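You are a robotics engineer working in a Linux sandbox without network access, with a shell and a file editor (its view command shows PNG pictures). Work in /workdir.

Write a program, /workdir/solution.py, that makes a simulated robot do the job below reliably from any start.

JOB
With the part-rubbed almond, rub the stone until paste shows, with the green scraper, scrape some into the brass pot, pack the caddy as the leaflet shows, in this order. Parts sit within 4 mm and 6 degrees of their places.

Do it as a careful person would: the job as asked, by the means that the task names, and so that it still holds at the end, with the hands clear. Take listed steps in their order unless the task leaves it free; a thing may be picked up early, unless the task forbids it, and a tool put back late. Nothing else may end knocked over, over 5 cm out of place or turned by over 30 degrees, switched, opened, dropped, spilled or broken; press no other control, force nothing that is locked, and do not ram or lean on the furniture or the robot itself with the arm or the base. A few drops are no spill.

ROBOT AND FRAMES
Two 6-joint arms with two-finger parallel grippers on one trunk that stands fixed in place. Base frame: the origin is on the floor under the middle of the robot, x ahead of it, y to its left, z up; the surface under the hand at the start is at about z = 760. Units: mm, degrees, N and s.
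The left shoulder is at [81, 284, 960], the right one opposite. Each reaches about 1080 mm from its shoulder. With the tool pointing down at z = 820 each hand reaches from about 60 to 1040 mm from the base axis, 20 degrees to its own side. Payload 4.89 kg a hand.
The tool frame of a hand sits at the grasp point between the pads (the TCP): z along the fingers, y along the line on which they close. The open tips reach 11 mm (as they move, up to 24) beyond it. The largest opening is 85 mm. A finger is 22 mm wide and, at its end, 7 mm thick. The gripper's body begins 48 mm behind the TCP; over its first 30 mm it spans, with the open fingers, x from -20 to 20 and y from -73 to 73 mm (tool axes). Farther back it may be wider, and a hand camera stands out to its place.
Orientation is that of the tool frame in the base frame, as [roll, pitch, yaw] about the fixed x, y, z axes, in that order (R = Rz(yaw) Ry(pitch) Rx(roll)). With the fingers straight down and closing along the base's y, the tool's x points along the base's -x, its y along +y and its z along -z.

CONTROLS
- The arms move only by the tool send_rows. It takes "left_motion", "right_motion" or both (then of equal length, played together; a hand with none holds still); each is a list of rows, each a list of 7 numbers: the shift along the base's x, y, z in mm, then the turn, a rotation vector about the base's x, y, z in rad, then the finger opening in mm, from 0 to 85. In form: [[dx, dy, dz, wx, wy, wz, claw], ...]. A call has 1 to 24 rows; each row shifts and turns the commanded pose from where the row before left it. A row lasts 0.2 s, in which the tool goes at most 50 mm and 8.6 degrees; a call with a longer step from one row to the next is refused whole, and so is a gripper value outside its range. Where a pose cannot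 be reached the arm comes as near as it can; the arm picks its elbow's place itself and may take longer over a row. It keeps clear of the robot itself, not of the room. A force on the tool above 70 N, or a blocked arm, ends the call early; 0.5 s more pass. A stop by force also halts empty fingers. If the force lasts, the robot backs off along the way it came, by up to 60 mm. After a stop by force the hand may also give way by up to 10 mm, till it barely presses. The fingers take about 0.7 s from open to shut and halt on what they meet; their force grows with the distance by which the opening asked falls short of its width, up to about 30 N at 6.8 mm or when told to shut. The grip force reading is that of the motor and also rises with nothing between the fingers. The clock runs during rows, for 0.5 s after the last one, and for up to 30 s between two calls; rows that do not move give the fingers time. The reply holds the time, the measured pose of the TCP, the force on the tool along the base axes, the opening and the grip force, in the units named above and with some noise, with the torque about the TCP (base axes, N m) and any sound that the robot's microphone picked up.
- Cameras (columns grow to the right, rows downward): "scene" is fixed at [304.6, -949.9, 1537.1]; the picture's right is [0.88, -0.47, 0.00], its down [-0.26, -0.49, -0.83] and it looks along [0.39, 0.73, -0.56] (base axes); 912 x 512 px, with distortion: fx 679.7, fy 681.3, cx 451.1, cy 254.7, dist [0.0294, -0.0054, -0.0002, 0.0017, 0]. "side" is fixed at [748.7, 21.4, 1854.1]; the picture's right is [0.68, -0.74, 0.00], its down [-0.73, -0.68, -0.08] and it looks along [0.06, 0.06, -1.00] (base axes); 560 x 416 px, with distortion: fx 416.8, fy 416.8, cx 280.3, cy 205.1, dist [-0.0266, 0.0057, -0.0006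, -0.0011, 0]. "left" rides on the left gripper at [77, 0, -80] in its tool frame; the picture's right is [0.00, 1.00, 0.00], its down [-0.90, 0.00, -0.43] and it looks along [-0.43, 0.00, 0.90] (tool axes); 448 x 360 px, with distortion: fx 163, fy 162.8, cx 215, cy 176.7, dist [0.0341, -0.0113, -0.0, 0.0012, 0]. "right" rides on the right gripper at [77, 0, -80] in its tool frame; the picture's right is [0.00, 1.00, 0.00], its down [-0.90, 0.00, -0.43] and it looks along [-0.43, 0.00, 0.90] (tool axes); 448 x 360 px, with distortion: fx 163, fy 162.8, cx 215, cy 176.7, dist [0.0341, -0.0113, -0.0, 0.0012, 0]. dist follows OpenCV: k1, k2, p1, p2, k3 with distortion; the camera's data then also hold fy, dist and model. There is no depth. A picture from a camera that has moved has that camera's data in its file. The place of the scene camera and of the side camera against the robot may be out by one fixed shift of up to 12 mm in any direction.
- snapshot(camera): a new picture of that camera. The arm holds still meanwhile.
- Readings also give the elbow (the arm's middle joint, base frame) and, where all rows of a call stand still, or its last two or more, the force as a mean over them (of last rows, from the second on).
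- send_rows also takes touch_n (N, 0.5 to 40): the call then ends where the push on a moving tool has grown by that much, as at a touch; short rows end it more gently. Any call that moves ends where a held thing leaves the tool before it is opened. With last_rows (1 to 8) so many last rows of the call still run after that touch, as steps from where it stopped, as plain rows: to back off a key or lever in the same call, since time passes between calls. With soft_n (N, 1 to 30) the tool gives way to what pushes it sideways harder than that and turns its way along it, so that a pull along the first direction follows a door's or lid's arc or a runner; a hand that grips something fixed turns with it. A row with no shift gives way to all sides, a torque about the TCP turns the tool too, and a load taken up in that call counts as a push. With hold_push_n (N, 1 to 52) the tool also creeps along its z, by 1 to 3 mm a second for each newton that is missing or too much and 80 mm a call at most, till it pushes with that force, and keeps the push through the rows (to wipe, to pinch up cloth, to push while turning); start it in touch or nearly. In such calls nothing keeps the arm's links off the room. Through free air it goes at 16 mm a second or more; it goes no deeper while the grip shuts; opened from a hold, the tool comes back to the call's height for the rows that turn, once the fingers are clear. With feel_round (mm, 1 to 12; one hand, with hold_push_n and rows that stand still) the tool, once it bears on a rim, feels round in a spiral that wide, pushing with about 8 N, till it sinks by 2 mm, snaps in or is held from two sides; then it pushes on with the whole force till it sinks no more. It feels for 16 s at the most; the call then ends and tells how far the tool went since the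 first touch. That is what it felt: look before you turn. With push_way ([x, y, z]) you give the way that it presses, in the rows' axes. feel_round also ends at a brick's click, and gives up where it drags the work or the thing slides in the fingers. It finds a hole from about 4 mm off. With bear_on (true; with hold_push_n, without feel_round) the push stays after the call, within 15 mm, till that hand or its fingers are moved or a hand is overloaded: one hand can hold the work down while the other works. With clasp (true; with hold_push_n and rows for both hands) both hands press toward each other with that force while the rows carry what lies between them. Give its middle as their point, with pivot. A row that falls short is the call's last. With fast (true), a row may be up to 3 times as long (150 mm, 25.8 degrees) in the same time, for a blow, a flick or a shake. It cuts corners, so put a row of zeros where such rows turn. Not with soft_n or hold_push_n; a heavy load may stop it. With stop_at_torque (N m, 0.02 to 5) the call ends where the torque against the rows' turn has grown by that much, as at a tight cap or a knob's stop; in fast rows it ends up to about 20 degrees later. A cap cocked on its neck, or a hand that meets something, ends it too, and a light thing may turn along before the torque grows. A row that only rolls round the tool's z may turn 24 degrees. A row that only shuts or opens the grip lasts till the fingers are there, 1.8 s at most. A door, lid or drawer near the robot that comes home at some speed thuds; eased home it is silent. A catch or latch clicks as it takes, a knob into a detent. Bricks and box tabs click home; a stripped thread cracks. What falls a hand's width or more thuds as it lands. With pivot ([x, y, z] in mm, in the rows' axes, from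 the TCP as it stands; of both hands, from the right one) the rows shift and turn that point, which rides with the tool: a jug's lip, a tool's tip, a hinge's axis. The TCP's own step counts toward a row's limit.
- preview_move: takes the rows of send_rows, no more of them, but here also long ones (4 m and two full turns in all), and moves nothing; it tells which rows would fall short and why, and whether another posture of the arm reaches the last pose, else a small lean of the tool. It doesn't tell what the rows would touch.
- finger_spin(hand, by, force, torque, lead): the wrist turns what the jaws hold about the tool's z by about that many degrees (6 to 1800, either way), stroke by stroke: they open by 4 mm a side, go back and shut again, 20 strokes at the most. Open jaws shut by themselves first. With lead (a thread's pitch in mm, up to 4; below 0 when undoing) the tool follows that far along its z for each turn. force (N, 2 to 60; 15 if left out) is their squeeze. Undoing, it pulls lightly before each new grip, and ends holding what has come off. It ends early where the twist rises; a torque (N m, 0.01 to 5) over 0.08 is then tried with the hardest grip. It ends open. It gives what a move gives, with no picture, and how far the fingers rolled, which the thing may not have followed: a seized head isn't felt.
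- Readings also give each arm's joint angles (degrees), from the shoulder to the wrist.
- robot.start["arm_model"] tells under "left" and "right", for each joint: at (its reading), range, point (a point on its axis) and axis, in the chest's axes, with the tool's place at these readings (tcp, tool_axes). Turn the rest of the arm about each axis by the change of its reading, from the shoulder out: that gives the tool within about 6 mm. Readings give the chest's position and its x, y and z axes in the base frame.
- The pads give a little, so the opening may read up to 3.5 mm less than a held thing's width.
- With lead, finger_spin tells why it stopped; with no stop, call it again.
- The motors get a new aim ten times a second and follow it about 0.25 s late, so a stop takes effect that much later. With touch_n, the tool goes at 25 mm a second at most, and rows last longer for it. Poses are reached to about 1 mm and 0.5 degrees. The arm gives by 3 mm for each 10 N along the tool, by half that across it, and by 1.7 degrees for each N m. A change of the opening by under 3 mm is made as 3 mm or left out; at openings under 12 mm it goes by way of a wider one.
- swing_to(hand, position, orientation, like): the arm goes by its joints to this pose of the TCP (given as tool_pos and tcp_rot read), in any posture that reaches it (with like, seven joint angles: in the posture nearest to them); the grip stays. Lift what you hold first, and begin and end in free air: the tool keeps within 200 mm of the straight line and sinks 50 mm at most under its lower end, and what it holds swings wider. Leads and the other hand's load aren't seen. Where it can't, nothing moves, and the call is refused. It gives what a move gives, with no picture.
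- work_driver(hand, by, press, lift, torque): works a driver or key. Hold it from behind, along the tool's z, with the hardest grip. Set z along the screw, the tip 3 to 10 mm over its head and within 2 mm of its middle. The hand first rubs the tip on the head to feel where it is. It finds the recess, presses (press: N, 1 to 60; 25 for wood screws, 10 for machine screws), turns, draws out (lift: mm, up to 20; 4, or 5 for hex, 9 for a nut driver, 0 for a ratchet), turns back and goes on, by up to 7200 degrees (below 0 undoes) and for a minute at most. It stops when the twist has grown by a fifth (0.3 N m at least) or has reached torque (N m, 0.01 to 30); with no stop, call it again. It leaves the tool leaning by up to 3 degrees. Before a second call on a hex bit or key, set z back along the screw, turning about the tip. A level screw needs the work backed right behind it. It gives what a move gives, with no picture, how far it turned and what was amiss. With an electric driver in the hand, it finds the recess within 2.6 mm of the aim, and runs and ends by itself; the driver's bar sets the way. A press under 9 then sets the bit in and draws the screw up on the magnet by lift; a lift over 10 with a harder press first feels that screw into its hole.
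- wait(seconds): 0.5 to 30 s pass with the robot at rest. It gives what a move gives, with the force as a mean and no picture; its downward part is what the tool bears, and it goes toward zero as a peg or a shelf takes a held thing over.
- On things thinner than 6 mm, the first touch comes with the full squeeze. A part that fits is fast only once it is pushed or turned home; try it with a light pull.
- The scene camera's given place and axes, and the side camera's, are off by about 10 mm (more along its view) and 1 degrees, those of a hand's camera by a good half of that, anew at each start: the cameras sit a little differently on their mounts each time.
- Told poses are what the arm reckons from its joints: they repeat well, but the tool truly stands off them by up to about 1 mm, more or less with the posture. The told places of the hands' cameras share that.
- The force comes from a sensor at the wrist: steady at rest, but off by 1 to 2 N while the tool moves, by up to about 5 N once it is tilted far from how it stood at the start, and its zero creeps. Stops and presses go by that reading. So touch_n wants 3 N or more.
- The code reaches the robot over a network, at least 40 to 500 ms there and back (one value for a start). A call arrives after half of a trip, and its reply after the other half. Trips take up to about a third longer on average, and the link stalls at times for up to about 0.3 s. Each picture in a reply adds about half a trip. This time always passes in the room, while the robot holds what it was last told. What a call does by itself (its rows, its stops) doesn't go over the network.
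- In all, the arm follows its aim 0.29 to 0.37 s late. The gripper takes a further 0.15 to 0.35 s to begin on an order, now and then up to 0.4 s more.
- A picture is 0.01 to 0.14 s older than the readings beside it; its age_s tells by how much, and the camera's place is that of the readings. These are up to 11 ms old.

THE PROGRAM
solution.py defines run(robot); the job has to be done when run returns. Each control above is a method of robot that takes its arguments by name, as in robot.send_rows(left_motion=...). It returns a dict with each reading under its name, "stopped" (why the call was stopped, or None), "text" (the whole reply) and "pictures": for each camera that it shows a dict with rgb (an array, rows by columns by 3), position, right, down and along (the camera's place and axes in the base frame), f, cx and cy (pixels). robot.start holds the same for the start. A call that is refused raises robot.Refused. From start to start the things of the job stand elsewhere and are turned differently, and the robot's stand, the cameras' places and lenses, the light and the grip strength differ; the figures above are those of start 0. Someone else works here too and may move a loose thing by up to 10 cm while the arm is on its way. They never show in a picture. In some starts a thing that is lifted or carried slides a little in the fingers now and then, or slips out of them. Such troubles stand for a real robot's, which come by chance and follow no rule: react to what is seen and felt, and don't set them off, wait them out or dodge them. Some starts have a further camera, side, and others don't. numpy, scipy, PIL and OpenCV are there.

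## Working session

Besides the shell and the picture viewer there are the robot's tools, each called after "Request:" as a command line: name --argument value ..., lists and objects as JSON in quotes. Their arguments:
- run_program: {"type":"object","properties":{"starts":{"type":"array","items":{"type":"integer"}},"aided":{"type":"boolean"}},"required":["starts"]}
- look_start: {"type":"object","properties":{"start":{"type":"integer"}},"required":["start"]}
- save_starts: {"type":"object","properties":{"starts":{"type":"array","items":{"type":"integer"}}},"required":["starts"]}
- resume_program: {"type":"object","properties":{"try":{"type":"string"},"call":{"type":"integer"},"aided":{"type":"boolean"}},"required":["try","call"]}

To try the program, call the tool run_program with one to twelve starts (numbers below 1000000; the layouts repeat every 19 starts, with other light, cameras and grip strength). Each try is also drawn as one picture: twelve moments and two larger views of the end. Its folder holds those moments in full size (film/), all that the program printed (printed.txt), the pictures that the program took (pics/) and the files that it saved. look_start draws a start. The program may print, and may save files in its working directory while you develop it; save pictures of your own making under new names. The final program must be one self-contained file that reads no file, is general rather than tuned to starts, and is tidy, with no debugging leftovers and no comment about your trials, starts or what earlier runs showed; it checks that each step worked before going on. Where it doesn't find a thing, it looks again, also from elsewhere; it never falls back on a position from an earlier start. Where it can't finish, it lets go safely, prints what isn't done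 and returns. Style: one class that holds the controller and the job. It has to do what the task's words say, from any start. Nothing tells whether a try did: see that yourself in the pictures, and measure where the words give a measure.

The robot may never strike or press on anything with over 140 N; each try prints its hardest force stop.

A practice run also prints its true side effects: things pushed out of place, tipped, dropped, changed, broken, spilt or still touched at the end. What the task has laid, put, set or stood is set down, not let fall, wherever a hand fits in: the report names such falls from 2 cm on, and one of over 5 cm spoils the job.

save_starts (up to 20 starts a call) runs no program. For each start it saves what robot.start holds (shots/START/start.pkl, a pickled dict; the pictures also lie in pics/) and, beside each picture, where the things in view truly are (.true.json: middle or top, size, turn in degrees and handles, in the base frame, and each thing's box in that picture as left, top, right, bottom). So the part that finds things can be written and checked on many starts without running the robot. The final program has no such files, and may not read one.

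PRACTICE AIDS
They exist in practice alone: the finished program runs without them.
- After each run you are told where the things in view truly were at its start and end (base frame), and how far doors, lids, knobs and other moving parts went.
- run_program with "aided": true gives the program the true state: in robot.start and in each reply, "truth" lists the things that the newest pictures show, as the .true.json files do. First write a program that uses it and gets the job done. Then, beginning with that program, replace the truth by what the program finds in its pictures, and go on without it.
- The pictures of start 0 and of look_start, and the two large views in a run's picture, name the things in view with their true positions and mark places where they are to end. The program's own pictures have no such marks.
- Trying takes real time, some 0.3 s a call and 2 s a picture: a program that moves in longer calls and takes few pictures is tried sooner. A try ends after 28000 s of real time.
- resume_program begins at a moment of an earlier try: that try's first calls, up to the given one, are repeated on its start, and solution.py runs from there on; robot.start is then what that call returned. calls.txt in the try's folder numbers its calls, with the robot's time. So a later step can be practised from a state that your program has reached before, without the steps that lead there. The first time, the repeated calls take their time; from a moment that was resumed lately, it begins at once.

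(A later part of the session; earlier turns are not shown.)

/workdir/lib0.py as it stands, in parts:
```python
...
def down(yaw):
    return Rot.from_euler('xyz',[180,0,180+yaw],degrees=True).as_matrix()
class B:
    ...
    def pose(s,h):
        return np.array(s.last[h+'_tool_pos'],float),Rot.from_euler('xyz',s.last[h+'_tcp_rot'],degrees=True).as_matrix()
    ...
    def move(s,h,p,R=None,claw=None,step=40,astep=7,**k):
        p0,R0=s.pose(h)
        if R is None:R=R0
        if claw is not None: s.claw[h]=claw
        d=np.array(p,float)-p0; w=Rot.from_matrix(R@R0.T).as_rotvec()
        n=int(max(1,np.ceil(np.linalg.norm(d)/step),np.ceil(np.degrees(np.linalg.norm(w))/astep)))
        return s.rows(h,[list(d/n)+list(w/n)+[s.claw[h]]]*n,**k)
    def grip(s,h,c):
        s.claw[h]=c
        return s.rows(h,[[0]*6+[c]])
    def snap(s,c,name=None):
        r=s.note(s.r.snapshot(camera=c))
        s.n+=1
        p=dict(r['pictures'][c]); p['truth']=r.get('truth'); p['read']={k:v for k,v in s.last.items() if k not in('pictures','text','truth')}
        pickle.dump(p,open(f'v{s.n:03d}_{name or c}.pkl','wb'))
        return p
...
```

View /workdir/tmp/a.png

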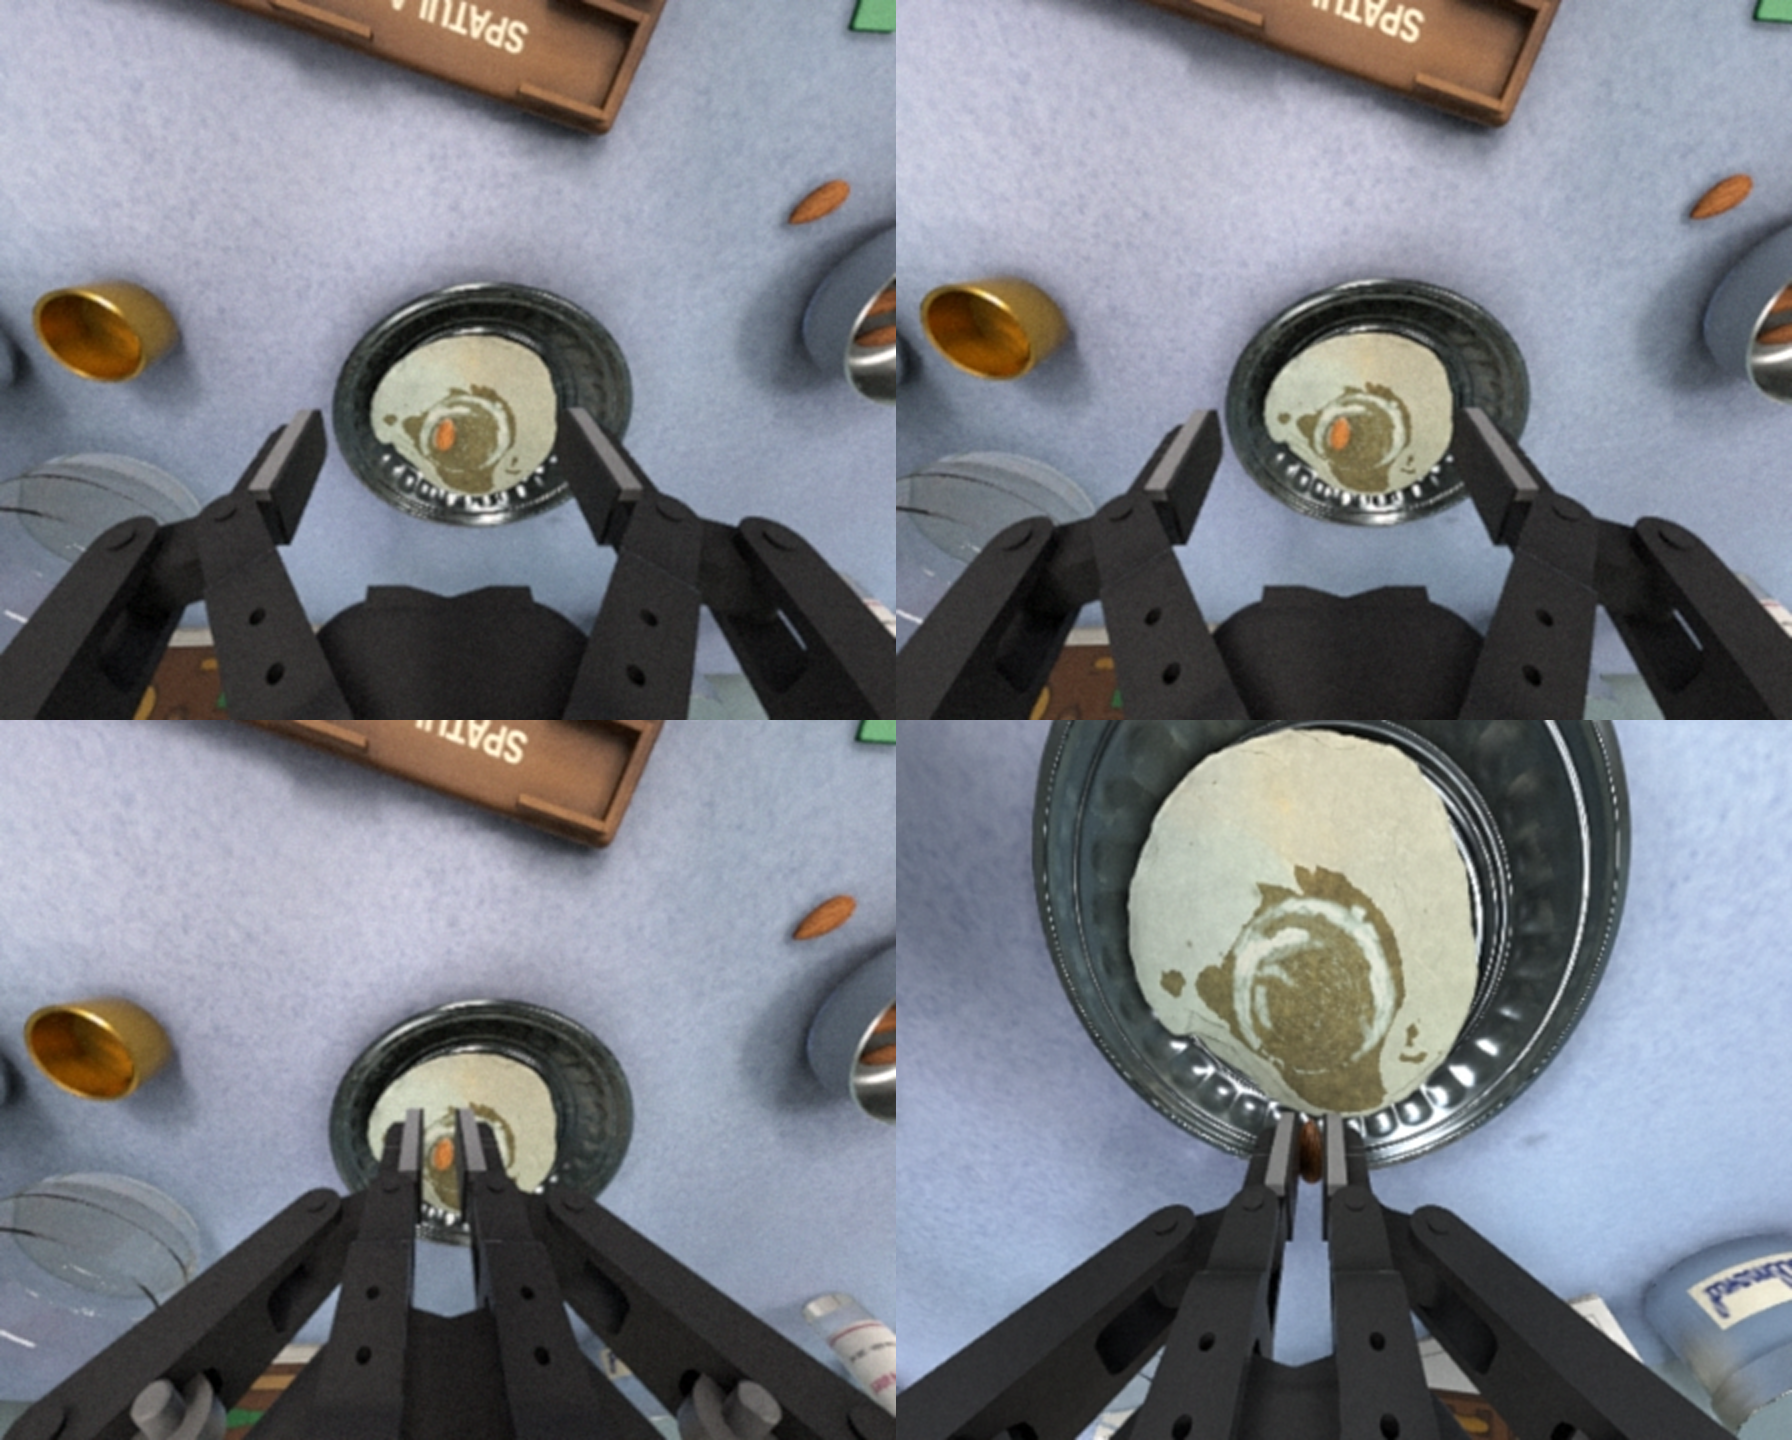

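```bash
cd /workdir; python3 - <<'E'
import pickle,glob
for f in sorted(glob.glob('runs/0*_start17/v*.pkl')):
    p=pickle.load(open(f,'rb'))
    t=[x for x in (p['truth'] or []) if x['name'].startswith('part')]
    r=p['read']
    print(f[5:],r['clock'],r['right_tool_pos'],r['right_tcp_rot'],r['right_finger_gap'],r['right_wrist_force'],[(x['centre'],x['size'],x['yaw'],x['tilt'],x['foot_top_z']) for x in t])
E
```

```text
004_start17/v001_before.pkl 3.4 [808.3, -201.8, 820.1] [-180.0, 0.2, 149.0] 60.5 [-0.4, 0.1, 0.8] [([789.0, -202.0, 779.0], [24.0, 12.0, 7.0], 149.0, 0, [775.0, 783.0])]
004_start17/v002_pre.pkl 16.2 [789.7, -202.1, 802.0] [179.9, 0.0, 148.9] 24.2 [0.0, -0.2, 0.3] [([789.0, -202.0, 779.0], [24.0, 12.0, 7.0], 149.0, 0, [775.0, 783.0])]
004_start17/v003_grip.pkl 18.6 [789.7, -202.1, 805.8] [179.8, 0.2, 148.9] 0.0 [-1.3, 0.1, 7.0] [([789.0, -201.0, 779.0], [24.0, 12.0, 7.0], 150.0, 0, [775.0, 782.0])]
004_start17/v004_lift.pkl 20.5 [788.3, -201.6, 810.7] [179.9, 0.0, 148.9] 0.0 [-0.4, 0.6, 0.2] [([789.0, -201.0, 779.0], [24.0, 12.0, 7.0], 150.0, 0, [775.0, 783.0])]
004_start17/v005_rub0.pkl 32.9 [806.2, -189.8, 799.1] [-179.9, 0.1, 148.9] 0.0 [-2.0, -4.2, 7.7] [([769.0, -215.0, 778.0], [24.0, 12.0, 7.0], 109.0, 163, [773.0, 784.0])]
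004_start17/v006_rub1.pkl 39.4 [805.9, -189.8, 799.1] [-179.9, 0.1, 148.9] 0.0 [-2.1, -4.8, 7.1] [([769.0, -215.0, 778.0], [24.0, 12.0, 7.0], 110.0, 163, [773.0, 784.0])]
004_start17/v007_rub2.pkl 45.9 [806.2, -189.8, 799.1] [-179.9, 0.1, 148.9] 0.0 [-2.6, -4.0, 7.8] [([769.0, -215.0, 778.0], [24.0, 12.0, 7.0], 109.0, 163, [773.0, 784.0])]
004_start17/v008_rub3.pkl 52.4 [806.0, -189.3, 799.0] [-179.9, 0.0, 148.9] 0.0 [-2.4, -3.5, 6.5] [([764.0, -210.0, 778.0], [24.0, 12.0, 7.0], 101.0, 163, [773.0, 784.0])]
004_start17/v009_rub4.pkl 58.8 [805.7, -189.1, 799.0] [180.0, 0.1, 148.9] 0.0 [-1.4, -2.3, 6.2] [([759.0, -203.0, 778.0], [24.0, 12.0, 7.0], 89.0, 163, [773.0, 784.0])]
004_start17/v010_rub5.pkl 65.2 [805.3, -189.1, 799.1] [-179.9, 0.0, 148.9] 0.0 [-2.8, -3.2, 6.8] [([763.0, -209.0, 778.0], [24.0, 12.0, 7.0], 97.0, 163, [773.0, 784.0])]
004_start17/v011_rub6.pkl 71.8 [805.6, -188.9, 799.1] [-179.9, 0.0, 148.9] 0.0 [-2.6, -3.7, 6.4] [([760.0, -205.0, 778.0], [24.0, 12.0, 7.0], 94.0, 163, [773.0, 784.0])]
004_start17/v012_rub7.pkl 78.3 [805.8, -189.5, 799.1] [-179.9, 0.0, 148.9] 0.0 [-2.3, -4.0, 6.2] [([762.0, -208.0, 778.0], [24.0, 12.0, 7.0], 98.0, 163, [773.0, 784.0])]
004_start17/v013_after.pkl 80.5 [855.7, -187.8, 821.7] [-180.0, -0.1, 148.9] 0.0 [-0.3, 0.3, 0.3] [([763.0, -208.0, 779.0], [24.0, 12.0, 7.0], 98.0, 163, [773.0, 784.0])]
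004_start17/v014_scene.pkl 80.5 [855.7, -187.8, 821.7] [-180.0, -0.1, 148.9] 0.0 [-0.3, 0.3, 0.3] [([763.0, -208.0, 779.0], [24.0, 12.0, 7.0], 98.0, 163, [773.0, 784.0])]
004_start17/v015_side.pkl 80.5 [855.7, -187.8, 821.7] [-180.0, -0.1, 148.9] 0.0 [-0.3, 0.3, 0.3] [([763.0, -208.0, 779.0], [24.0, 12.0, 7.0], 98.0, 163, [773.0, 784.0])]
005_start17/v001_lift.pkl 14.9 [788.9, -201.7, 812.9] [179.9, -0.1, 149.0] 10.9 [-0.5, -0.2, -0.4] [([788.0, -201.0, 791.0], [24.0, 12.0, 7.0], 145.0, 17, [786.0, 797.0])]
005_start17/v002_rub0.pkl 27.1 [806.0, -187.6, 799.3] [179.8, 0.1, 149.1] 10.1 [-1.4, -1.4, 3.6] [([804.0, -187.0, 781.0], [24.0, 12.0, 7.0], 147.0, 30, [773.0, 788.0])]
005_start17/v003_rub1.pkl 33.8 [805.9, -188.1, 799.2] [179.8, 0.1, 149.1] 10.1 [-0.4, -1.3, 3.3] [([804.0, -188.0, 781.0], [24.0, 12.0, 7.0], 147.0, 30, [773.0, 788.0])]
005_start17/v004_rub2.pkl 40.2 [806.3, -188.3, 799.2] [179.8, 0.1, 149.1] 10.1 [-0.6, -1.8, 4.5] [([805.0, -188.0, 781.0], [24.0, 12.0, 7.0], 147.0, 30, [773.0, 788.0])]
005_start17/v005_rub3.pkl 46.9 [805.9, -188.0, 799.2] [179.8, 0.1, 149.1] 10.1 [-1.1, -1.5, 3.7] [([804.0, -188.0, 781.0], [24.0, 12.0, 7.0], 147.0, 30, [773.0, 788.0])]
005_start17/v006_rub4.pkl 53.4 [806.2, -188.5, 799.2] [179.8, 0.1, 149.1] 10.1 [-0.7, -1.3, 4.2] [([805.0, -188.0, 781.0], [24.0, 12.0, 7.0], 147.0, 30, [773.0, 788.0])]
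005_start17/v007_rub5.pkl 59.9 [805.9, -188.2, 799.2] [179.8, 0.1, 149.1] 10.1 [-0.8, -1.0, 3.2] [([804.0, -188.0, 781.0], [24.0, 12.0, 7.0], 147.0, 31, [773.0, 788.0])]
005_start17/v008_after.pkl 62.2 [855.6, -188.1, 822.8] [179.7, 0.1, 149.1] 10.1 [-0.6, -0.4, 0.0] [([854.0, -188.0, 805.0], [24.0, 12.0, 7.0], 147.0, 31, [798.0, 812.0])]
005_start17/v009_scene.pkl 62.2 [855.6, -188.1, 822.8] [179.7, 0.1, 149.1] 10.1 [-0.6, -0.4, 0.0] [([854.0, -188.0, 805.0], [24.0, 12.0, 7.0], 147.0, 31, [798.0, 812.0])]
005_start17/v010_side.pkl 62.2 [855.6, -188.1, 822.8] [179.7, 0.1, 149.1] 10.1 [-0.6, -0.4, 0.0] [([854.0, -188.0, 805.0], [24.0, 12.0, 7.0], 147.0, 31, [798.0, 812.0])]
006_start17/v001_right.pkl 3.3 [814.7, -187.9, 820.5] [-179.9, -0.1, -179.9] 40.2 [-0.5, -0.1, 0.6] [([789.0, -202.0, 779.0], [24.0, 12.0, 7.0], 149.0, 0, [775.0, 783.0])]
006_start17/v002_lift.pkl 14.6 [789.3, -202.0, 807.9] [-179.7, -0.3, -120.7] 24.6 [-0.1, -0.4, -0.5] [([790.0, -202.0, 788.0], [24.0, 12.0, 7.0], 149.0, 0, [784.0, 792.0])]
006_start17/v003_rub.pkl 34.6 [802.6, -187.6, 799.1] [-179.9, 0.0, -120.7] 24.6 [-0.3, -1.0, 3.5] [([803.0, -187.0, 779.0], [24.0, 12.0, 7.0], 149.0, 0, [775.0, 783.0])]
006_start17/v004_right.pkl 39.3 [815.7, -187.7, 820.2] [-179.9, 0.0, -120.7] 33.9 [-0.6, 0.2, -0.5] [([792.0, -198.0, 779.0], [24.0, 12.0, 7.0], 149.0, 0, [775.0, 783.0])]
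006_start17/v005_lift.pkl 51.3 [792.4, -197.7, 809.7] [179.8, 0.3, 148.8] 11.7 [-0.4, 0.4, -0.6] [([792.0, -198.0, 789.0], [24.0, 12.0, 7.0], 150.0, 0, [786.0, 793.0])]
006_start17/v006_rub.pkl 71.7 [802.8, -187.3, 799.7] [179.9, 0.3, 148.9] 11.7 [-0.3, -0.8, 3.3] [([803.0, -187.0, 779.0], [24.0, 12.0, 7.0], 150.0, 1, [775.0, 783.0])]
006_start17/v007_right.pkl 76.5 [816.2, -187.2, 820.6] [179.9, 0.3, 148.9] 33.9 [-0.6, -0.1, -0.4] [([791.0, -197.0, 779.0], [24.0, 12.0, 7.0], 149.0, 0, [775.0, 783.0])]
006_start17/v008_lift.pkl 88.3 [791.3, -197.3, 806.2] [-179.6, -0.2, -121.3] 0.0 [1.6, 1.1, 4.1] [([789.0, -196.0, 779.0], [24.0, 12.0, 7.0], 151.0, 6, [774.0, 784.0])]
006_start17/v009_right.pkl 92.5 [815.2, -186.7, 816.3] [-179.7, -0.3, -121.3] 33.9 [-0.3, 0.1, 0.1] [([789.0, -196.0, 779.0], [24.0, 12.0, 7.0], 152.0, 0, [775.0, 783.0])]
007_start17/v001_rub.pkl 89.2 [803.0, -188.0, 799.5] [179.9, 0.3, 148.9] 11.7 [-1.2, -1.0, 3.6] [([803.0, -188.0, 779.0], [24.0, 12.0, 7.0], 149.0, 1, [775.0, 783.0])]
007_start17/v002_rub.pkl 107.5 [802.6, -187.0, 799.3] [179.9, 0.3, 148.9] 11.7 [-0.4, -1.7, 5.9] [([802.0, -187.0, 779.0], [24.0, 12.0, 7.0], 149.0, 1, [775.0, 783.0])]
007_start17/v003_rub.pkl 125.8 [802.5, -188.0, 799.2] [179.9, 0.3, 148.9] 11.7 [-1.3, -2.7, 9.6] [([803.0, -188.0, 779.0], [24.0, 12.0, 7.0], 149.0, 1, [775.0, 783.0])]
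007_start17/v004_after.pkl 129.0 [832.5, -204.1, 814.5] [179.8, 0.3, 148.9] 11.7 [-0.1, -0.1, -0.8] [([832.0, -204.0, 794.0], [24.0, 12.0, 7.0], 149.0, 1, [790.0, 798.0])]
008_start17/v001_lift.pkl 9.8 [793.6, -205.1, 815.1] [-179.9, 0.3, 148.6] 11.7 [0.2, 0.6, 0.1] [([787.0, -202.0, 795.0], [24.0, 12.0, 7.0], 150.0, 0, [791.0, 798.0])]
008_start17/v002_rub.pkl 29.0 [821.4, -199.3, 801.6] [-179.8, 25.2, 149.2] 11.7 [0.3, -0.9, 4.0] [([823.0, -200.0, 781.0], [24.0, 12.0, 7.0], 149.0, 17, [774.0, 788.0])]
008_start17/v003_rub.pkl 41.4 [821.1, -199.0, 801.6] [-179.8, 25.2, 149.2] 11.7 [0.1, -1.2, 4.4] [([823.0, -200.0, 781.0], [24.0, 12.0, 7.0], 149.0, 17, [774.0, 788.0])]
008_start17/v004_rub.pkl 53.7 [821.4, -198.6, 801.6] [-179.9, 25.3, 149.2] 11.7 [-0.3, -1.4, 6.0] [([823.0, -200.0, 781.0], [24.0, 12.0, 7.0], 149.0, 17, [774.0, 788.0])]
008_start17/v005_rub.pkl 66.0 [821.8, -199.3, 801.6] [-179.9, 25.2, 149.2] 11.7 [-0.6, -1.4, 5.4] [([824.0, -201.0, 781.0], [24.0, 12.0, 7.0], 149.0, 17, [774.0, 788.0])]
008_start17/v006_after.pkl 69.7 [851.8, -214.6, 827.1] [179.9, -0.1, 148.8] 11.7 [-0.2, -0.2, -0.6] [([846.0, -211.0, 808.0], [24.0, 12.0, 7.0], 149.0, 8, [802.0, 813.0])]
009_start17/v001_rub.pkl 22.5 [789.1, -204.9, 799.1] [179.9, 0.0, 148.6] 7.4 [-2.2, 1.0, 2.6] [([813.0, -218.0, 779.0], [24.0, 12.0, 7.0], 153.0, 0, [775.0, 782.0])]
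009_start17/v002_rub.pkl 35.0 [788.8, -204.6, 799.4] [-179.9, -0.1, 148.7] 7.0 [-2.7, 1.9, 3.6] [([814.0, -215.0, 779.0], [24.0, 12.0, 7.0], 156.0, 0, [775.0, 782.0])]
009_start17/v003_rub.pkl 47.4 [788.6, -204.3, 799.3] [-179.9, -0.1, 148.8] 7.0 [-4.6, 2.5, 7.8] [([813.0, -215.0, 779.0], [24.0, 12.0, 7.0], 156.0, 0, [775.0, 782.0])]
009_start17/v004_rub.pkl 59.6 [788.4, -203.9, 799.3] [-179.9, -0.1, 148.7] 7.4 [-4.4, 2.0, 8.5] [([813.0, -214.0, 779.0], [24.0, 12.0, 7.0], 156.0, 0, [775.0, 782.0])]
009_start17/v005_after.pkl 63.6 [828.9, -219.4, 825.4] [179.9, 0.1, 149.0] 59.7 [-0.1, 0.5, 0.4] [([813.0, -214.0, 779.0], [24.0, 12.0, 7.0], 156.0, 0, [775.0, 783.0])]
010_start17/v001_rub.pkl 28.8 [766.0, -187.7, 799.1] [-179.8, -0.1, 149.1] 10.1 [0.6, -0.2, 1.4] [([764.0, -188.0, 780.0], [24.0, 12.0, 7.0], 149.0, 33, [774.0, 787.0])]
010_start17/v002_rub.pkl 41.0 [765.9, -187.8, 799.2] [-179.8, -0.1, 149.1] 10.1 [1.5, 0.0, 2.3] [([764.0, -188.0, 780.0], [24.0, 12.0, 7.0], 149.0, 33, [774.0, 787.0])]
010_start17/v003_rub.pkl 53.4 [766.6, -187.5, 799.2] [-179.9, 0.0, 149.0] 10.1 [1.0, -0.1, 4.7] [([765.0, -187.0, 780.0], [24.0, 12.0, 7.0], 149.0, 33, [774.0, 787.0])]
010_start17/v004_rub.pkl 65.8 [768.0, -187.7, 799.3] [180.0, 0.1, 149.0] 10.1 [2.9, 0.1, 12.1] [([766.0, -187.0, 780.0], [24.0, 12.0, 7.0], 149.0, 33, [774.0, 787.0])]
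010_start17/v005_rub.pkl 78.1 [770.4, -187.6, 799.1] [179.8, 0.3, 149.0] 10.1 [9.1, -0.5, 18.8] [([769.0, -187.0, 780.0], [24.0, 12.0, 7.0], 150.0, 34, [774.0, 787.0])]
010_start17/v006_after.pkl 81.6 [840.4, -212.9, 824.4] [179.9, -0.1, 149.0] 10.1 [-0.9, 0.3, 0.2] [([839.0, -213.0, 806.0], [24.0, 12.0, 7.0], 150.0, 34, [799.0, 812.0])]
011_start17/v001_rub.pkl 91.2 [814.9, -195.7, 799.3] [179.9, 0.3, 148.8] 11.7 [-0.6, -1.4, 3.1] [([815.0, -196.0, 779.0], [24.0, 12.0, 7.0], 149.0, 1, [775.0, 783.0])]
011_start17/v002_rub.pkl 121.2 [814.6, -196.2, 799.3] [179.9, 0.3, 148.8] 11.7 [-0.5, -2.2, 5.4] [([815.0, -196.0, 779.0], [24.0, 12.0, 7.0], 149.0, 1, [775.0, 783.0])]
011_start17/v003_rub.pkl 151.2 [815.1, -196.1, 799.4] [179.9, 0.3, 148.8] 11.7 [-0.5, -2.2, 5.7] [([815.0, -196.0, 779.0], [24.0, 12.0, 7.0], 149.0, 1, [775.0, 783.0])]
011_start17/v004_rub.pkl 181.2 [814.6, -195.9, 799.4] [179.9, 0.3, 148.8] 11.7 [-1.4, -1.6, 6.0] [([815.0, -196.0, 779.0], [24.0, 12.0, 7.0], 149.0, 1, [775.0, 783.0])]
011_start17/v005_rub.pkl 211.1 [814.8, -196.5, 799.3] [179.9, 0.3, 148.8] 11.7 [-0.4, -3.0, 8.0] [([815.0, -197.0, 779.0], [24.0, 12.0, 7.0], 148.0, 1, [775.0, 783.0])]
011_start17/v006_after.pkl 214.3 [844.1, -212.0, 814.8] [179.8, 0.3, 148.8] 11.7 [-0.4, 0.1, -0.4] [([844.0, -212.0, 795.0], [24.0, 12.0, 7.0], 148.0, 1, [791.0, 799.0])]
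012_start17/v001_right.pkl 34.1 [806.1, -187.7, 816.0] [179.9, 0.0, 148.9] 0.0 [0.5, 0.4, -0.3] [([769.0, -215.0, 779.0], [24.0, 12.0, 7.0], 109.0, 163, [773.0, 784.0])]
012_start17/v002_rub.pkl 59.7 [804.6, -197.9, 799.1] [-179.6, 0.0, 109.0] 0.0 [-1.3, -3.0, 4.6] [([775.0, -210.0, 778.0], [24.0, 12.0, 7.0], 121.0, 163, [773.0, 784.0])]
012_start17/v003_rub.pkl 71.9 [804.5, -198.0, 799.1] [-179.6, 0.0, 109.0] 0.0 [-1.5, -2.3, 3.2] [([813.0, -239.0, 778.0], [24.0, 12.0, 7.0], 144.0, 163, [773.0, 784.0])]
012_start17/v004_rub.pkl 84.3 [804.5, -198.4, 799.0] [-179.7, 0.0, 109.0] 0.0 [-0.3, -4.2, 5.9] [([816.0, -251.0, 778.0], [24.0, 12.0, 7.0], 145.0, 163, [773.0, 784.0])]
012_start17/v005_after.pkl 87.8 [814.1, -239.2, 814.3] [-179.7, -0.2, 109.1] 0.0 [0.0, 0.3, -0.7] [([816.0, -251.0, 779.0], [24.0, 12.0, 7.0], 145.0, 163, [773.0, 784.0])]
013_start17/v001_lift.pkl 11.5 [784.7, -199.3, 814.8] [-179.9, 0.4, 148.9] 11.7 [-0.3, -0.1, -0.4] [([789.0, -202.0, 794.0], [24.0, 12.0, 7.0], 149.0, 3, [790.0, 798.0])]
013_start17/v002_piv.pkl 23.5 [702.9, -127.5, 796.8] [-179.9, 0.1, 149.0] 10.9 [-2.5, 3.2, 9.8] [([707.0, -130.0, 777.0], [24.0, 12.0, 7.0], 140.0, 39, [766.0, 788.0])]
013_start17/v003_up.pkl 26.9 [702.9, -127.3, 835.4] [-179.7, -0.1, 149.0] 10.9 [-0.1, 0.1, -0.2] [([707.0, -130.0, 815.0], [24.0, 12.0, 7.0], 140.0, 40, [804.0, 827.0])]
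013_start17/v004_rub.pkl 46.4 [794.5, -186.7, 801.3] [180.0, 35.0, 149.2] 10.9 [-0.1, -0.9, 3.4] [([808.0, -194.0, 787.0], [24.0, 12.0, 7.0], 126.0, 75, [774.0, 801.0])]
013_start17/v005_rub.pkl 58.9 [794.6, -186.5, 801.3] [180.0, 35.0, 149.2] 10.9 [0.1, -0.6, 4.0] [([808.0, -194.0, 787.0], [24.0, 12.0, 7.0], 126.0, 75, [774.0, 801.0])]
013_start17/v006_rub.pkl 71.3 [794.4, -187.1, 801.2] [-180.0, 35.1, 149.2] 10.9 [0.0, -1.7, 5.9] [([807.0, -195.0, 787.0], [24.0, 12.0, 7.0], 126.0, 75, [774.0, 801.0])]
014_start17/v001_rub.pkl 43.9 [811.2, -195.5, 799.0] [-179.7, -0.1, 148.9] 10.1 [-0.7, -1.0, 3.4] [([814.0, -198.0, 782.0], [24.0, 12.0, 7.0], 148.0, 38, [771.0, 792.0])]
014_start17/v002_rub.pkl 56.2 [810.8, -195.9, 799.0] [-179.7, -0.1, 148.9] 10.1 [-0.7, -1.6, 4.0] [([814.0, -198.0, 782.0], [24.0, 12.0, 7.0], 148.0, 38, [771.0, 792.0])]
014_start17/v003_rub.pkl 68.6 [810.7, -195.6, 799.0] [-179.8, 0.0, 148.9] 10.1 [0.0, -1.8, 6.0] [([814.0, -198.0, 782.0], [24.0, 12.0, 7.0], 148.0, 38, [771.0, 792.0])]
014_start17/v004_after.pkl 71.8 [840.3, -214.9, 814.5] [-179.8, -0.1, 149.0] 10.1 [-0.7, 0.2, -0.4] [([843.0, -218.0, 797.0], [24.0, 12.0, 7.0], 148.0, 38, [786.0, 807.0])]
015_start17/v001_rub.pkl 49.8 [811.0, -195.1, 801.1] [-179.8, -0.1, 149.0] 10.1 [-0.3, -0.7, 0.0] [([814.0, -198.0, 783.0], [24.0, 12.0, 7.0], 148.0, 41, [772.0, 794.0])]
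015_start17/v002_rub.pkl 67.9 [810.9, -195.4, 799.5] [-179.7, -0.1, 148.9] 10.1 [-0.6, -1.4, 3.2] [([814.0, -198.0, 782.0], [24.0, 12.0, 7.0], 149.0, 39, [771.0, 792.0])]
015_start17/v003_rub.pkl 86.2 [810.5, -195.9, 799.3] [-179.7, -0.1, 148.9] 10.1 [-1.0, -2.1, 6.1] [([813.0, -198.0, 782.0], [24.0, 12.0, 7.0], 149.0, 39, [771.0, 792.0])]
015_start17/v004_after.pkl 95.2 [840.2, -215.9, 814.7] [-179.8, -0.1, 149.0] 10.1 [-0.3, 0.0, 0.3] [([843.0, -219.0, 797.0], [24.0, 12.0, 7.0], 149.0, 39, [786.0, 807.0])]
```

```bash
cd /workdir; for r in 004 005 006 007 008; do echo "=== $r"; cut -c1-170 runs/${r}_start17/printed.txt | head -48; done
```

```text
=== 004
STOP stopped in row 11 (right hand): the force on the tool changed by as much as was asked; the commanded pose now lies on the row's line, as far along as the tool got
clock: 10.4
left_tool_pos: [547.7, 118.4, 1063.5]
left_tcp_rot: [179.9, 0.0, -179.9]
left_wrist_force: [0.5, -0.3, 0.3]
left_torque: [0.04, 0.06, 0.0]
left_finger_gap: 85.0
left_gripper_force: 0.3
left_joint angles: [18.2, 9.9, 0.0, 90.9, 100.7, 90.0, 18.4]
left_elbow: [127.1, 390.9, 1379.0]
right_tool_pos: [791.2, -168.4, 799.3]
right_tcp_rot: [179.9, 0.0, 148.9]
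right_wrist_force: [0.3, 0.4, 0.8]
right_torque: [-0.06, 0.02, 0.0]
right_finger_gap: 12.1
right_gripper_force: 0.0
right_joint angles: [9.0, 49.2, 0.0, 70.8, 120.1, 90.0, 40.1]
right_elbow: [376.8, -363.0, 1237.1]
right joints allow a turn about the tool's z of: [130.0, -210.0]
chest position: [-0.1, 0.1, 960.2]
chest axes: [[1.0, 0.0, 0.0], [0.0, 1.0, 0.0], [0.0, 0.0, 1.0]]
stopped in row 11 (right hand): the force on the tool changed by as much as was asked; the commanded pose now lies on the row's line, as far along as the tool got
touch 11.8 [791.2, -168.4, 799.3] [179.9, 0.0, 148.9] F [0.3, 0.2, 0.0] T [-0.03, 0.04, 0.0] gap 12.1 0.1 None
at 16.2 [789.7, -202.1, 802.0] [179.9, 0.0, 148.9] F [0.0, -0.2, 0.3] T [0.04, 0.01, 0.01] gap 24.2 0.1 None
grip 18.6 [789.7, -202.1, 805.8] [179.8, 0.2, 148.9] F [-1.3, 0.1, 7.0] T [-0.05, -0.08, 0.0] gap 0.0 23.4 None
{'name': 'part-rubbed almond', 'centre': [789.0, -201.0, 779.0], 'size': [24.0, 12.0, 7.0], 'yaw': 150.0, 'tilt': 0, 'foot_top_z': [775.0, 782.0]}
STOP stopped in row 1 (right hand): the held thing left the tool; the commanded pose is now the measured one
lift 20.5 [788.3, -201.6, 810.7] [179.9, 0.0, 148.9] F [-0.4, 0.6, 0.2] T [-0.09, -0.04, 0.0] gap 0.0 27.4 stopped in row 1 (right hand): the held thing left the tool; th
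{'name': 'part-rubbed almond', 'centre': [789.0, -201.0, 779.0], 'size': [24.0, 12.0, 7.0], 'yaw': 150.0, 'tilt': 0, 'foot_top_z': [775.0, 783.0]}
STOP stopped in row 10 (right hand): the force on the tool changed by as much as was asked; the commanded pose now lies on the row's line, as far along as the tool got
touch 25.5 [790.6, -187.9, 799.6] [179.9, 0.0, 148.9] F [0.0, -0.4, 0.9] T [0.06, -0.04, 0.01] gap 0.0 27.4 stopped in row 10 (right hand): the force on the tool changed 
rub0 32.9 [806.2, -189.8, 799.1] [-179.9, 0.1, 148.9] F [-2.0, -4.2, 7.7] T [-0.03, 0.11, 0.03] gap 0.0 24.2 None
clock: 32.9
left_tool_pos: [547.5, 118.3, 1063.7]
left_tcp_rot: [179.9, 0.0, -179.9]
left_wrist_force: [0.2, -0.1, -0.2]
left_torque: [0.01, 0.03, 0.01]
left_finger_gap: 85.0
left_gripper_force: 0.0
left_joint angles: [18.2, 9.9, 0.0, 90.9, 100.7, 90.1, 18.4]
left_elbow: [127.1, 390.9, 1379.0]
right_tool_pos: [806.2, -189.8, 799.1]
right_tcp_rot: [-179.9, 0.1, 148.9]
right_wrist_force: [-2.0, -4.2, 7.7]
right_torque: [-0.03, 0.11, 0.03]
right_finger_gap: 0.0
right_gripper_force: 24.2
right_joint angles: [7.3, 50.3, 0.0, 68.7, 119.0, 90.2, 38.4]
=== 005
above 4.1 [788.8, -203.1, 815.4] [179.9, -0.1, 149.0] F [-0.1, -0.4, 0.2] T [0.03, -0.04, 0.01] gap 21.8 0.0
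above 6.2 [789.2, -201.2, 802.7] [179.9, -0.1, 149.0] F [0.2, -0.4, 0.3] T [0.06, 0.04, 0.01] gap 21.4 0.0
STOP stopped in row 5 (right hand): the force on the tool changed by as much as was asked; the 
touch 8.2 [789.0, -201.6, 799.1] [179.9, -0.1, 149.0] F [-0.1, 0.2, 0.9] T [-0.03, -0.01, 0.0] gap 21.8 0.2
at 9.4 [789.2, -201.4, 800.1] [-179.9, 0.4, 149.0] F [0.0, 0.1, 0.2] T [-0.01, 0.0, 0.0] gap 21.8 0.0
at 10.6 [789.1, -201.4, 799.9] [-179.6, -0.3, 149.0] F [-0.4, 0.4, 0.3] T [-0.05, -0.05, 0.01] gap 21.8 0.1
at 11.9 [789.3, -202.9, 800.2] [179.8, 0.0, 149.0] F [-0.3, -0.2, 0.5] T [0.02, -0.04, 0.01] gap 21.8 0.0
grip 13.7 [789.1, -202.9, 801.3] [179.9, 0.0, 149.0] F [-0.4, -1.1, 3.4] T [0.01, -0.03, 0.01] gap 10.9 13.8
lift 14.9 [788.9, -201.7, 812.9] [179.9, -0.1, 149.0] F [-0.5, -0.2, -0.4] T [0.04, -0.06, 0.01] gap 10.9 13.1
    part-rubbed  [788.0, -201.0, 791.0] y145.0 t17 [786.0, 797.0] | rubbing ston [791.0, -187.0, 769.0] y-89.0 t0 [763.0, 775.0]
STOP stopped in row 5 (right hand): the force on the tool changed by as much as was asked; the 
touch 18.8 [790.8, -188.1, 801.7] [179.9, -0.1, 149.0] F [-0.5, 0.1, 0.6] T [-0.03, -0.07, 0.01] gap 10.9 12.5
rub0 27.1 [806.0, -187.6, 799.3] [179.8, 0.1, 149.1] F [-1.4, -1.4, 3.6] T [0.03, -0.12, 0.02] gap 10.1 13.1
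    part-rubbed  [804.0, -187.0, 781.0] y147.0 t30 [773.0, 788.0] | rubbing ston [792.0, -187.0, 769.0] y-88.0 t0 [762.0, 775.0]
rub1 33.8 [805.9, -188.1, 799.2] [179.8, 0.1, 149.1] F [-0.4, -1.3, 3.3] T [0.01, 0.02, 0.01] gap 10.1 13.7
    part-rubbed  [804.0, -188.0, 781.0] y147.0 t30 [773.0, 788.0] | rubbing ston [792.0, -187.0, 769.0] y-88.0 t0 [762.0, 775.0]
rub2 40.2 [806.3, -188.3, 799.2] [179.8, 0.1, 149.1] F [-0.6, -1.8, 4.5] T [0.04, 0.03, 0.02] gap 10.1 13.4
    part-rubbed  [805.0, -188.0, 781.0] y147.0 t30 [773.0, 788.0] | rubbing ston [792.0, -187.0, 769.0] y-88.0 t0 [762.0, 775.0]
rub3 46.9 [805.9, -188.0, 799.2] [179.8, 0.1, 149.1] F [-1.1, -1.5, 3.7] T [0.03, -0.04, 0.01] gap 10.1 13.2
    part-rubbed  [804.0, -188.0, 781.0] y147.0 t30 [773.0, 788.0] | rubbing ston [792.0, -187.0, 769.0] y-88.0 t0 [762.0, 775.0]
rub4 53.4 [806.2, -188.5, 799.2] [179.8, 0.1, 149.1] F [-0.7, -1.3, 4.2] T [0.0, -0.02, 0.03] gap 10.1 13.1
    part-rubbed  [805.0, -188.0, 781.0] y147.0 t30 [773.0, 788.0] | rubbing ston [792.0, -187.0, 769.0] y-88.0 t0 [762.0, 775.0]
rub5 59.9 [805.9, -188.2, 799.2] [179.8, 0.1, 149.1] F [-0.8, -1.0, 3.2] T [0.0, 0.01, 0.02] gap 10.1 13.2
    part-rubbed  [804.0, -188.0, 781.0] y147.0 t31 [773.0, 788.0] | rubbing ston [792.0, -187.0, 769.0] y-88.0 t0 [762.0, 775.0]
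['part-rubbed almond', 'rubbing stone', 'green scraper', 'brass pot', 'teak caddy', 'face-pack spatula', 'sandalwood stick', 'turmeric root', 'nutmeg', 'pot lid', 'almond
=== 006
=== along True clear 1.2 claw 0
    part-rubbed  [789.0, -202.0, 779.0] y149.0 t0 [775.0, 783.0] | rubbing ston [791.0, -188.0, 769.0] y-89.0 t0 [763.0, 775.0]
STOP stopped in row 7 (right hand): the force on the tool changed by as much as was asked; the 
touch 10.4 [789.6, -202.3, 798.4] [179.9, -0.1, -121.2] F [0.1, 0.2, 0.7] T [0.04, 0.03, 0.02] gap 32.0 0.1
at 11.6 [788.9, -201.3, 799.6] [-179.6, -0.3, -120.7] F [-0.3, -0.2, 0.0] T [0.04, -0.04, 0.01] gap 32.0 0.0
grip 13.4 [788.2, -201.8, 799.7] [-179.7, -0.3, -120.7] F [0.1, 0.2, 0.7] T [-0.02, 0.0, 0.01] gap 24.6 34.6
    part-rubbed  [789.0, -202.0, 779.0] y149.0 t0 [775.0, 783.0]
lift 14.6 [789.3, -202.0, 807.9] [-179.7, -0.3, -120.7] F [-0.1, -0.4, -0.5] T [0.06, -0.02, 0.01] gap 24.6 33.1
    part-rubbed  [790.0, -202.0, 788.0] y149.0 t0 [784.0, 792.0]
STOP stopped in row 7 (right hand): the force on the tool changed by as much as was asked; the 
touch 18.9 [802.9, -187.7, 799.8] [-179.6, 0.0, -120.7] F [-0.2, 0.0, 0.6] T [0.0, -0.02, 0.0] gap 24.6 33.6
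push 22.9 [803.2, -187.6, 799.7] [-179.5, 0.0, -120.7] F [-1.0, -0.3, 5.0] T [0.0, -0.04, 0.02] gap 24.6 33.6
    part-rubbed  [804.0, -188.0, 779.0] y149.0 t0 [775.0, 783.0]
rub 28.8 [802.6, -187.9, 799.1] [-179.8, 0.0, -120.7] F [-0.1, -1.1, 3.8] T [0.02, 0.04, 0.02] gap 24.6 33.4
    part-rubbed  [803.0, -188.0, 779.0] y149.0 t0 [775.0, 783.0]
rub 34.6 [802.6, -187.6, 799.1] [-179.9, 0.0, -120.7] F [-0.3, -1.0, 3.5] T [0.01, 0.03, 0.02] gap 24.6 33.9
    part-rubbed  [803.0, -188.0, 779.0] y149.0 t0 [775.0, 783.0]
    part-rubbed  [803.0, -187.0, 779.0] y149.0 t0 [775.0, 783.0] | rubbing ston [791.0, -187.0, 769.0] y-88.0 t0 [762.0, 775.0]
=== along False clear 0.5 claw 0
    part-rubbed  [792.0, -198.0, 779.0] y149.0 t0 [775.0, 783.0] | rubbing ston [791.0, -187.0, 769.0] y-88.0 t0 [763.0, 775.0]
STOP stopped in row 6 (right hand): the force on the tool changed by as much as was asked; the 
touch 46.9 [791.9, -198.5, 799.3] [180.0, -0.3, 149.4] F [0.0, 0.3, 1.0] T [-0.04, -0.02, 0.0] gap 19.9 0.0
at 48.2 [791.7, -198.5, 799.4] [179.8, 0.4, 148.8] F [0.2, 0.2, 0.8] T [-0.03, 0.03, 0.0] gap 19.9 0.1
grip 50.1 [791.7, -198.5, 799.5] [179.8, 0.3, 148.8] F [0.2, -0.1, 0.9] T [-0.01, 0.03, 0.0] gap 11.7 34.2
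    part-rubbed  [792.0, -199.0, 779.0] y150.0 t0 [775.0, 783.0]
lift 51.3 [792.4, -197.7, 809.7] [179.8, 0.3, 148.8] F [-0.4, 0.4, -0.6] T [-0.08, -0.05, 0.0] gap 11.7 34.4
    part-rubbed  [792.0, -198.0, 789.0] y150.0 t0 [786.0, 793.0]
STOP stopped in row 9 (right hand): the force on the tool changed by as much as was asked; the 
touch 55.9 [802.8, -187.8, 799.8] [179.8, 0.3, 148.8] F [-0.2, 0.5, 0.9] T [-0.09, -0.02, 0.01] gap 11.7 33.9
push 59.9 [802.9, -187.6, 799.7] [179.8, 0.3, 148.8] F [-0.6, 0.1, 4.9] T [-0.05, 0.06, 0.01] gap 11.7 33.8
    part-rubbed  [803.0, -188.0, 779.0] y150.0 t0 [775.0, 783.0]
rub 65.8 [802.7, -187.7, 799.7] [179.9, 0.3, 148.9] F [-0.8, -0.6, 3.8] T [-0.06, -0.01, 0.02] gap 11.7 34.0
    part-rubbed  [803.0, -188.0, 779.0] y150.0 t0 [775.0, 783.0]
rub 71.7 [802.8, -187.3, 799.7] [179.9, 0.3, 148.9] F [-0.3, -0.8, 3.3] T [-0.02, -0.02, 0.02] gap 11.7 33.4
    part-rubbed  [803.0, -187.0, 779.0] y150.0 t1 [775.0, 783.0]
    part-rubbed  [803.0, -187.0, 779.0] y150.0 t1 [775.0, 783.0] | rubbing ston [791.0, -187.0, 769.0] y-88.0 t0 [762.0, 775.0]
=== along True clear 2.0 claw 0
    part-rubbed  [791.0, -197.0, 779.0] y149.0 t0 [775.0, 783.0] | rubbing ston [791.0, -187.0, 769.0] y-88.0 t0 [763.0, 775.0]
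STOP stopped in row 6 (right hand): the force on the tool changed by as much as was asked; the 
touch 84.2 [790.9, -196.9, 798.6] [-180.0, 0.3, -120.8] F [0.2, 0.1, 0.5] T [-0.02, 0.01, 0.03] gap 30.8 0.0
at 85.4 [790.9, -196.8, 800.7] [-179.7, -0.4, -121.3] F [-0.4, 0.2, -0.5] T [-0.01, -0.07, 0.01] gap 30.8 0.1
grip 87.0 [792.0, -196.5, 805.6] [-179.5, -0.2, -121.3] F [-0.5, 0.4, 9.5] T [-0.06, -0.06, 0.01] gap 0.0 24.0
    part-rubbed  [789.0, -196.0, 779.0] y152.0 t0 [775.0, 782.0]
lift 88.3 [791.3, -197.3, 806.2] [-179.6, -0.2, -121.3] F [1.6, 1.1, 4.1] T [-0.01, 0.03, 0.0] gap 0.0 24.1
    part-rubbed  [789.0, -196.0, 779.0] y151.0 t6 [774.0, 784.0]
=== 007
rub 4 77.5 [802.9, -187.6, 799.4] [179.9, 0.3, 148.9] F [-1.0, -1.3, 4.2] T [0.02, -0.04, 0.02] gap 11.7 33.6
rub 4 83.4 [802.7, -187.2, 799.2] [179.9, 0.3, 148.9] F [-0.4, -1.4, 4.1] T [0.04, 0.0, 0.01] gap 11.7 33.5
rub 4 89.2 [803.0, -188.0, 799.5] [179.9, 0.3, 148.9] F [-1.2, -1.0, 3.6] T [-0.01, -0.04, 0.01] gap 11.7 33.7
    part-rubbed  [803.0, -188.0, 779.0] y149.0 t1 [775.0, 783.0] | rubbing ston [791.0, -187.0, 769.0] y-88.0 t0 [762.0, 775.0]
rub 7 95.7 [802.6, -188.2, 799.5] [179.9, 0.3, 148.9] F [-0.4, -2.0, 7.3] T [0.01, 0.14, 0.03] gap 11.7 33.9
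rub 7 101.6 [802.8, -187.8, 799.5] [179.9, 0.3, 148.9] F [-0.6, -1.6, 5.6] T [0.03, 0.09, 0.02] gap 11.7 33.9
rub 7 107.5 [802.6, -187.0, 799.3] [179.9, 0.3, 148.9] F [-0.4, -1.7, 5.9] T [0.0, 0.06, 0.02] gap 11.7 34.1
    part-rubbed  [802.0, -187.0, 779.0] y149.0 t1 [775.0, 783.0] | rubbing ston [791.0, -187.0, 769.0] y-88.0 t0 [762.0, 775.0]
rub 10 114.0 [802.9, -187.9, 799.2] [179.9, 0.3, 148.9] F [-2.3, -3.5, 10.0] T [0.02, 0.06, 0.03] gap 11.7 33.7
rub 10 119.9 [802.7, -187.4, 799.2] [179.9, 0.3, 148.9] F [-1.2, -3.3, 10.5] T [0.0, 0.08, 0.04] gap 11.7 34.1
rub 10 125.8 [802.5, -188.0, 799.2] [179.9, 0.3, 148.9] F [-1.3, -2.7, 9.6] T [-0.01, 0.05, 0.02] gap 11.7 33.9
    part-rubbed  [803.0, -188.0, 779.0] y149.0 t1 [775.0, 783.0] | rubbing ston [791.0, -186.0, 769.0] y-88.0 t0 [762.0, 775.0]
11.7
right_gripper_force: 33.9
right_joint angles: [7.5, 49.8, 0.0, 69.8, 120.0, 90.1, 38.6]
right_elbow: [380.9, -370.9, 1234.1]
right joints allow a turn about the tool's z of: [130.0, -210.0]
chest position: [-0.3, 0.1, 960.2]
chest axes: [[1.0, 0.0, 0.0003], [0.0, 1.0, 0.0], [-0.0003, 0.0, 1.0]]
['part-rubbed almond', 'rubbing stone', 'green scraper', 'brass pot', 'teak caddy', 'face-pack spatula', 'sandalwood stick', 'turmeric root', 'nutmeg', 'pot lid', 'fluted
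=== 008
STOP stopped in row 7 (right hand): the force on the tool changed by as much as was asked; the 
touch 6.8 [794.6, -205.8, 799.2] [-179.9, 0.3, 148.6] F [-0.1, -0.4, 0.5] T [0.04, -0.03, -0.01] gap 19.5 0.0
grip 8.6 [794.6, -205.8, 799.4] [-179.9, 0.3, 148.6] F [0.2, -0.4, 0.2] T [0.06, 0.01, -0.01] gap 11.7 33.6
    part-rubbed  [787.0, -202.0, 795.0] y150.0 t0 [791.0, 798.0]
[ 0.36225455 -0.2176645  -0.90630779]
tilted 12.3 [800.5, -198.8, 810.6] [179.9, 24.8, 149.1] F [0.4, 0.2, 0.9] T [0.02, 0.13, -0.02] gap 11.7 34.6
corner touches at 801.9720801041383
STOP stopped in row 12 (right hand): the force on the tool changed by as much as was asked; the
touch 15.6 [800.1, -199.0, 802.9] [-179.9, 25.2, 149.3] F [0.3, -0.1, 1.0] T [0.05, 0.12, 0.01] gap 11.7 34.3
    part-rubbed  [802.0, -201.0, 782.0] y150.0 t23 [774.0, 790.0]
rub 4 23.1 [821.5, -198.9, 801.7] [-179.8, 25.2, 149.2] F [0.2, -0.8, 3.2] T [0.02, 0.06, 0.0] gap 11.7 33.6
    part-rubbed  [823.0, -200.0, 781.0] y149.0 t17 [774.0, 788.0] | rubbing ston [791.0, -188.0, 769.0] y-89.0 t0 [762.0, 775.0]
rub 4 29.0 [821.4, -199.3, 801.6] [-179.8, 25.2, 149.2] F [0.3, -0.9, 4.0] T [0.05, 0.12, 0.0] gap 11.7 33.5
    part-rubbed  [823.0, -201.0, 781.0] y149.0 t17 [774.0, 788.0] | rubbing ston [791.0, -187.0, 769.0] y-89.0 t0 [762.0, 775.0]
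rub 4 35.6 [821.2, -198.7, 801.7] [-179.8, 25.2, 149.2] F [0.1, -0.6, 3.1] T [-0.01, 0.02, 0.0] gap 11.7 33.9
    part-rubbed  [823.0, -200.0, 781.0] y149.0 t17 [774.0, 788.0] | rubbing ston [791.0, -187.0, 769.0] y-88.0 t0 [762.0, 775.0]
rub 4 41.4 [821.1, -199.0, 801.6] [-179.8, 25.2, 149.2] F [0.1, -1.2, 4.4] T [0.07, 0.06, 0.01] gap 11.7 33.3
    part-rubbed  [823.0, -201.0, 781.0] y149.0 t17 [774.0, 788.0] | rubbing ston [791.0, -187.0, 769.0] y-88.0 t0 [762.0, 775.0]
rub 7 47.9 [821.5, -199.3, 801.6] [-179.9, 25.3, 149.2] F [-0.1, -2.3, 7.3] T [0.08, 0.09, 0.03] gap 11.7 33.6
    part-rubbed  [823.0, -201.0, 781.0] y149.0 t17 [774.0, 788.0] | rubbing ston [791.0, -187.0, 769.0] y-88.0 t0 [762.0, 775.0]
rub 7 53.7 [821.4, -198.6, 801.6] [-179.9, 25.3, 149.2] F [-0.3, -1.4, 6.0] T [0.01, 0.08, 0.0] gap 11.7 33.8
    part-rubbed  [823.0, -200.0, 781.0] y149.0 t17 [774.0, 788.0] | rubbing ston [791.0, -187.0, 769.0] y-88.0 t0 [762.0, 775.0]
rub 7 60.1 [821.4, -199.2, 801.6] [-179.9, 25.2, 149.2] F [-0.2, -1.2, 5.0] T [-0.02, 0.02, -0.01] gap 11.7 34.0
    part-rubbed  [823.0, -201.0, 781.0] y149.0 t17 [774.0, 788.0] | rubbing ston [791.0, -187.0, 769.0] y-88.0 t0 [762.0, 775.0]
rub 7 66.0 [821.8, -199.3, 801.6] [-179.9, 25.2, 149.2] F [-0.6, -1.4, 5.4] T [0.02, -0.01, 0.01] gap 11.7 34.0
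    part-rubbed  [824.0, -201.0, 781.0] y149.0 t17 [774.0, 788.0] | rubbing ston [791.0, -187.0, 769.0] y-88.0 t0 [762.0, 775.0]
['part-rubbed almond', 'rubbing stone', 'green scraper', 'brass pot', 'teak caddy', 'face-pack spatula', 'sandalwood stick', 'turmeric root', 'nutmeg', 'pot lid', 'almond
```

```bash
cd /workdir; cat > exp4.py <<'E'
A='part-rubbed almond'; S='rubbing stone'
def zf(b,h):
    r=b.last; f=r[h+'_wrist_force']
    t=b.truth[A]
    return f"z{r[h+'_tool_pos'][2]:.1f} F{f[2]:.1f}/{np.hypot(f[0],f[1]):.1f} g{r[h+'_finger_gap']} {r[h+'_gripper_force']} rel{np.round(np.array(t['centre'])-r[h+'_tool_pos'])} y{t['yaw']} t{t['tilt']}"
def run(robot):
    b=B(robot); h='right'; T=b.truth
    st=np.array(T[S]['centre'])
    for c,F in [(10,5),(9,8),(10.5,5),(8,8)]:
        a=np.array(T[A]['centre']); yaw=(T[A]['yaw']+90)%180-90; R=down(yaw)
        print('== nest',c,F); b.t(A,S)
        if T[A]['tilt']>10: break
        b.move(h,[a[0],a[1],812],R,22)
        b.move(h,[a[0],a[1],804],R)
        b.grip(h,c); print('closed',zf(b,h))
        b.move(h,[a[0],a[1],795],R,touch_n=3,step=1); print('touch',zf(b,h))
        y=R[:,1]
        for k in range(5):
            rows=[]
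            for j in range(3):
                for sg in (1,1,-1,-1,-1,-1,1,1): rows.append(list(sg*9*y[:2])+[0,0,0,0,c])
            b.rows(h,rows,hold_push_n=F); print('rub',zf(b,h))
            if b.pose(h)[0][2]<799.8: break
        b.grip(h,24)
        p=b.pose(h)[0]
        b.move(h,[p[0]+25,p[1]-15,815]); b.snap(h,'after'); print(list(T))
E
cat lib0.py exp4.py > solution.py
```

```text
(no output)
```

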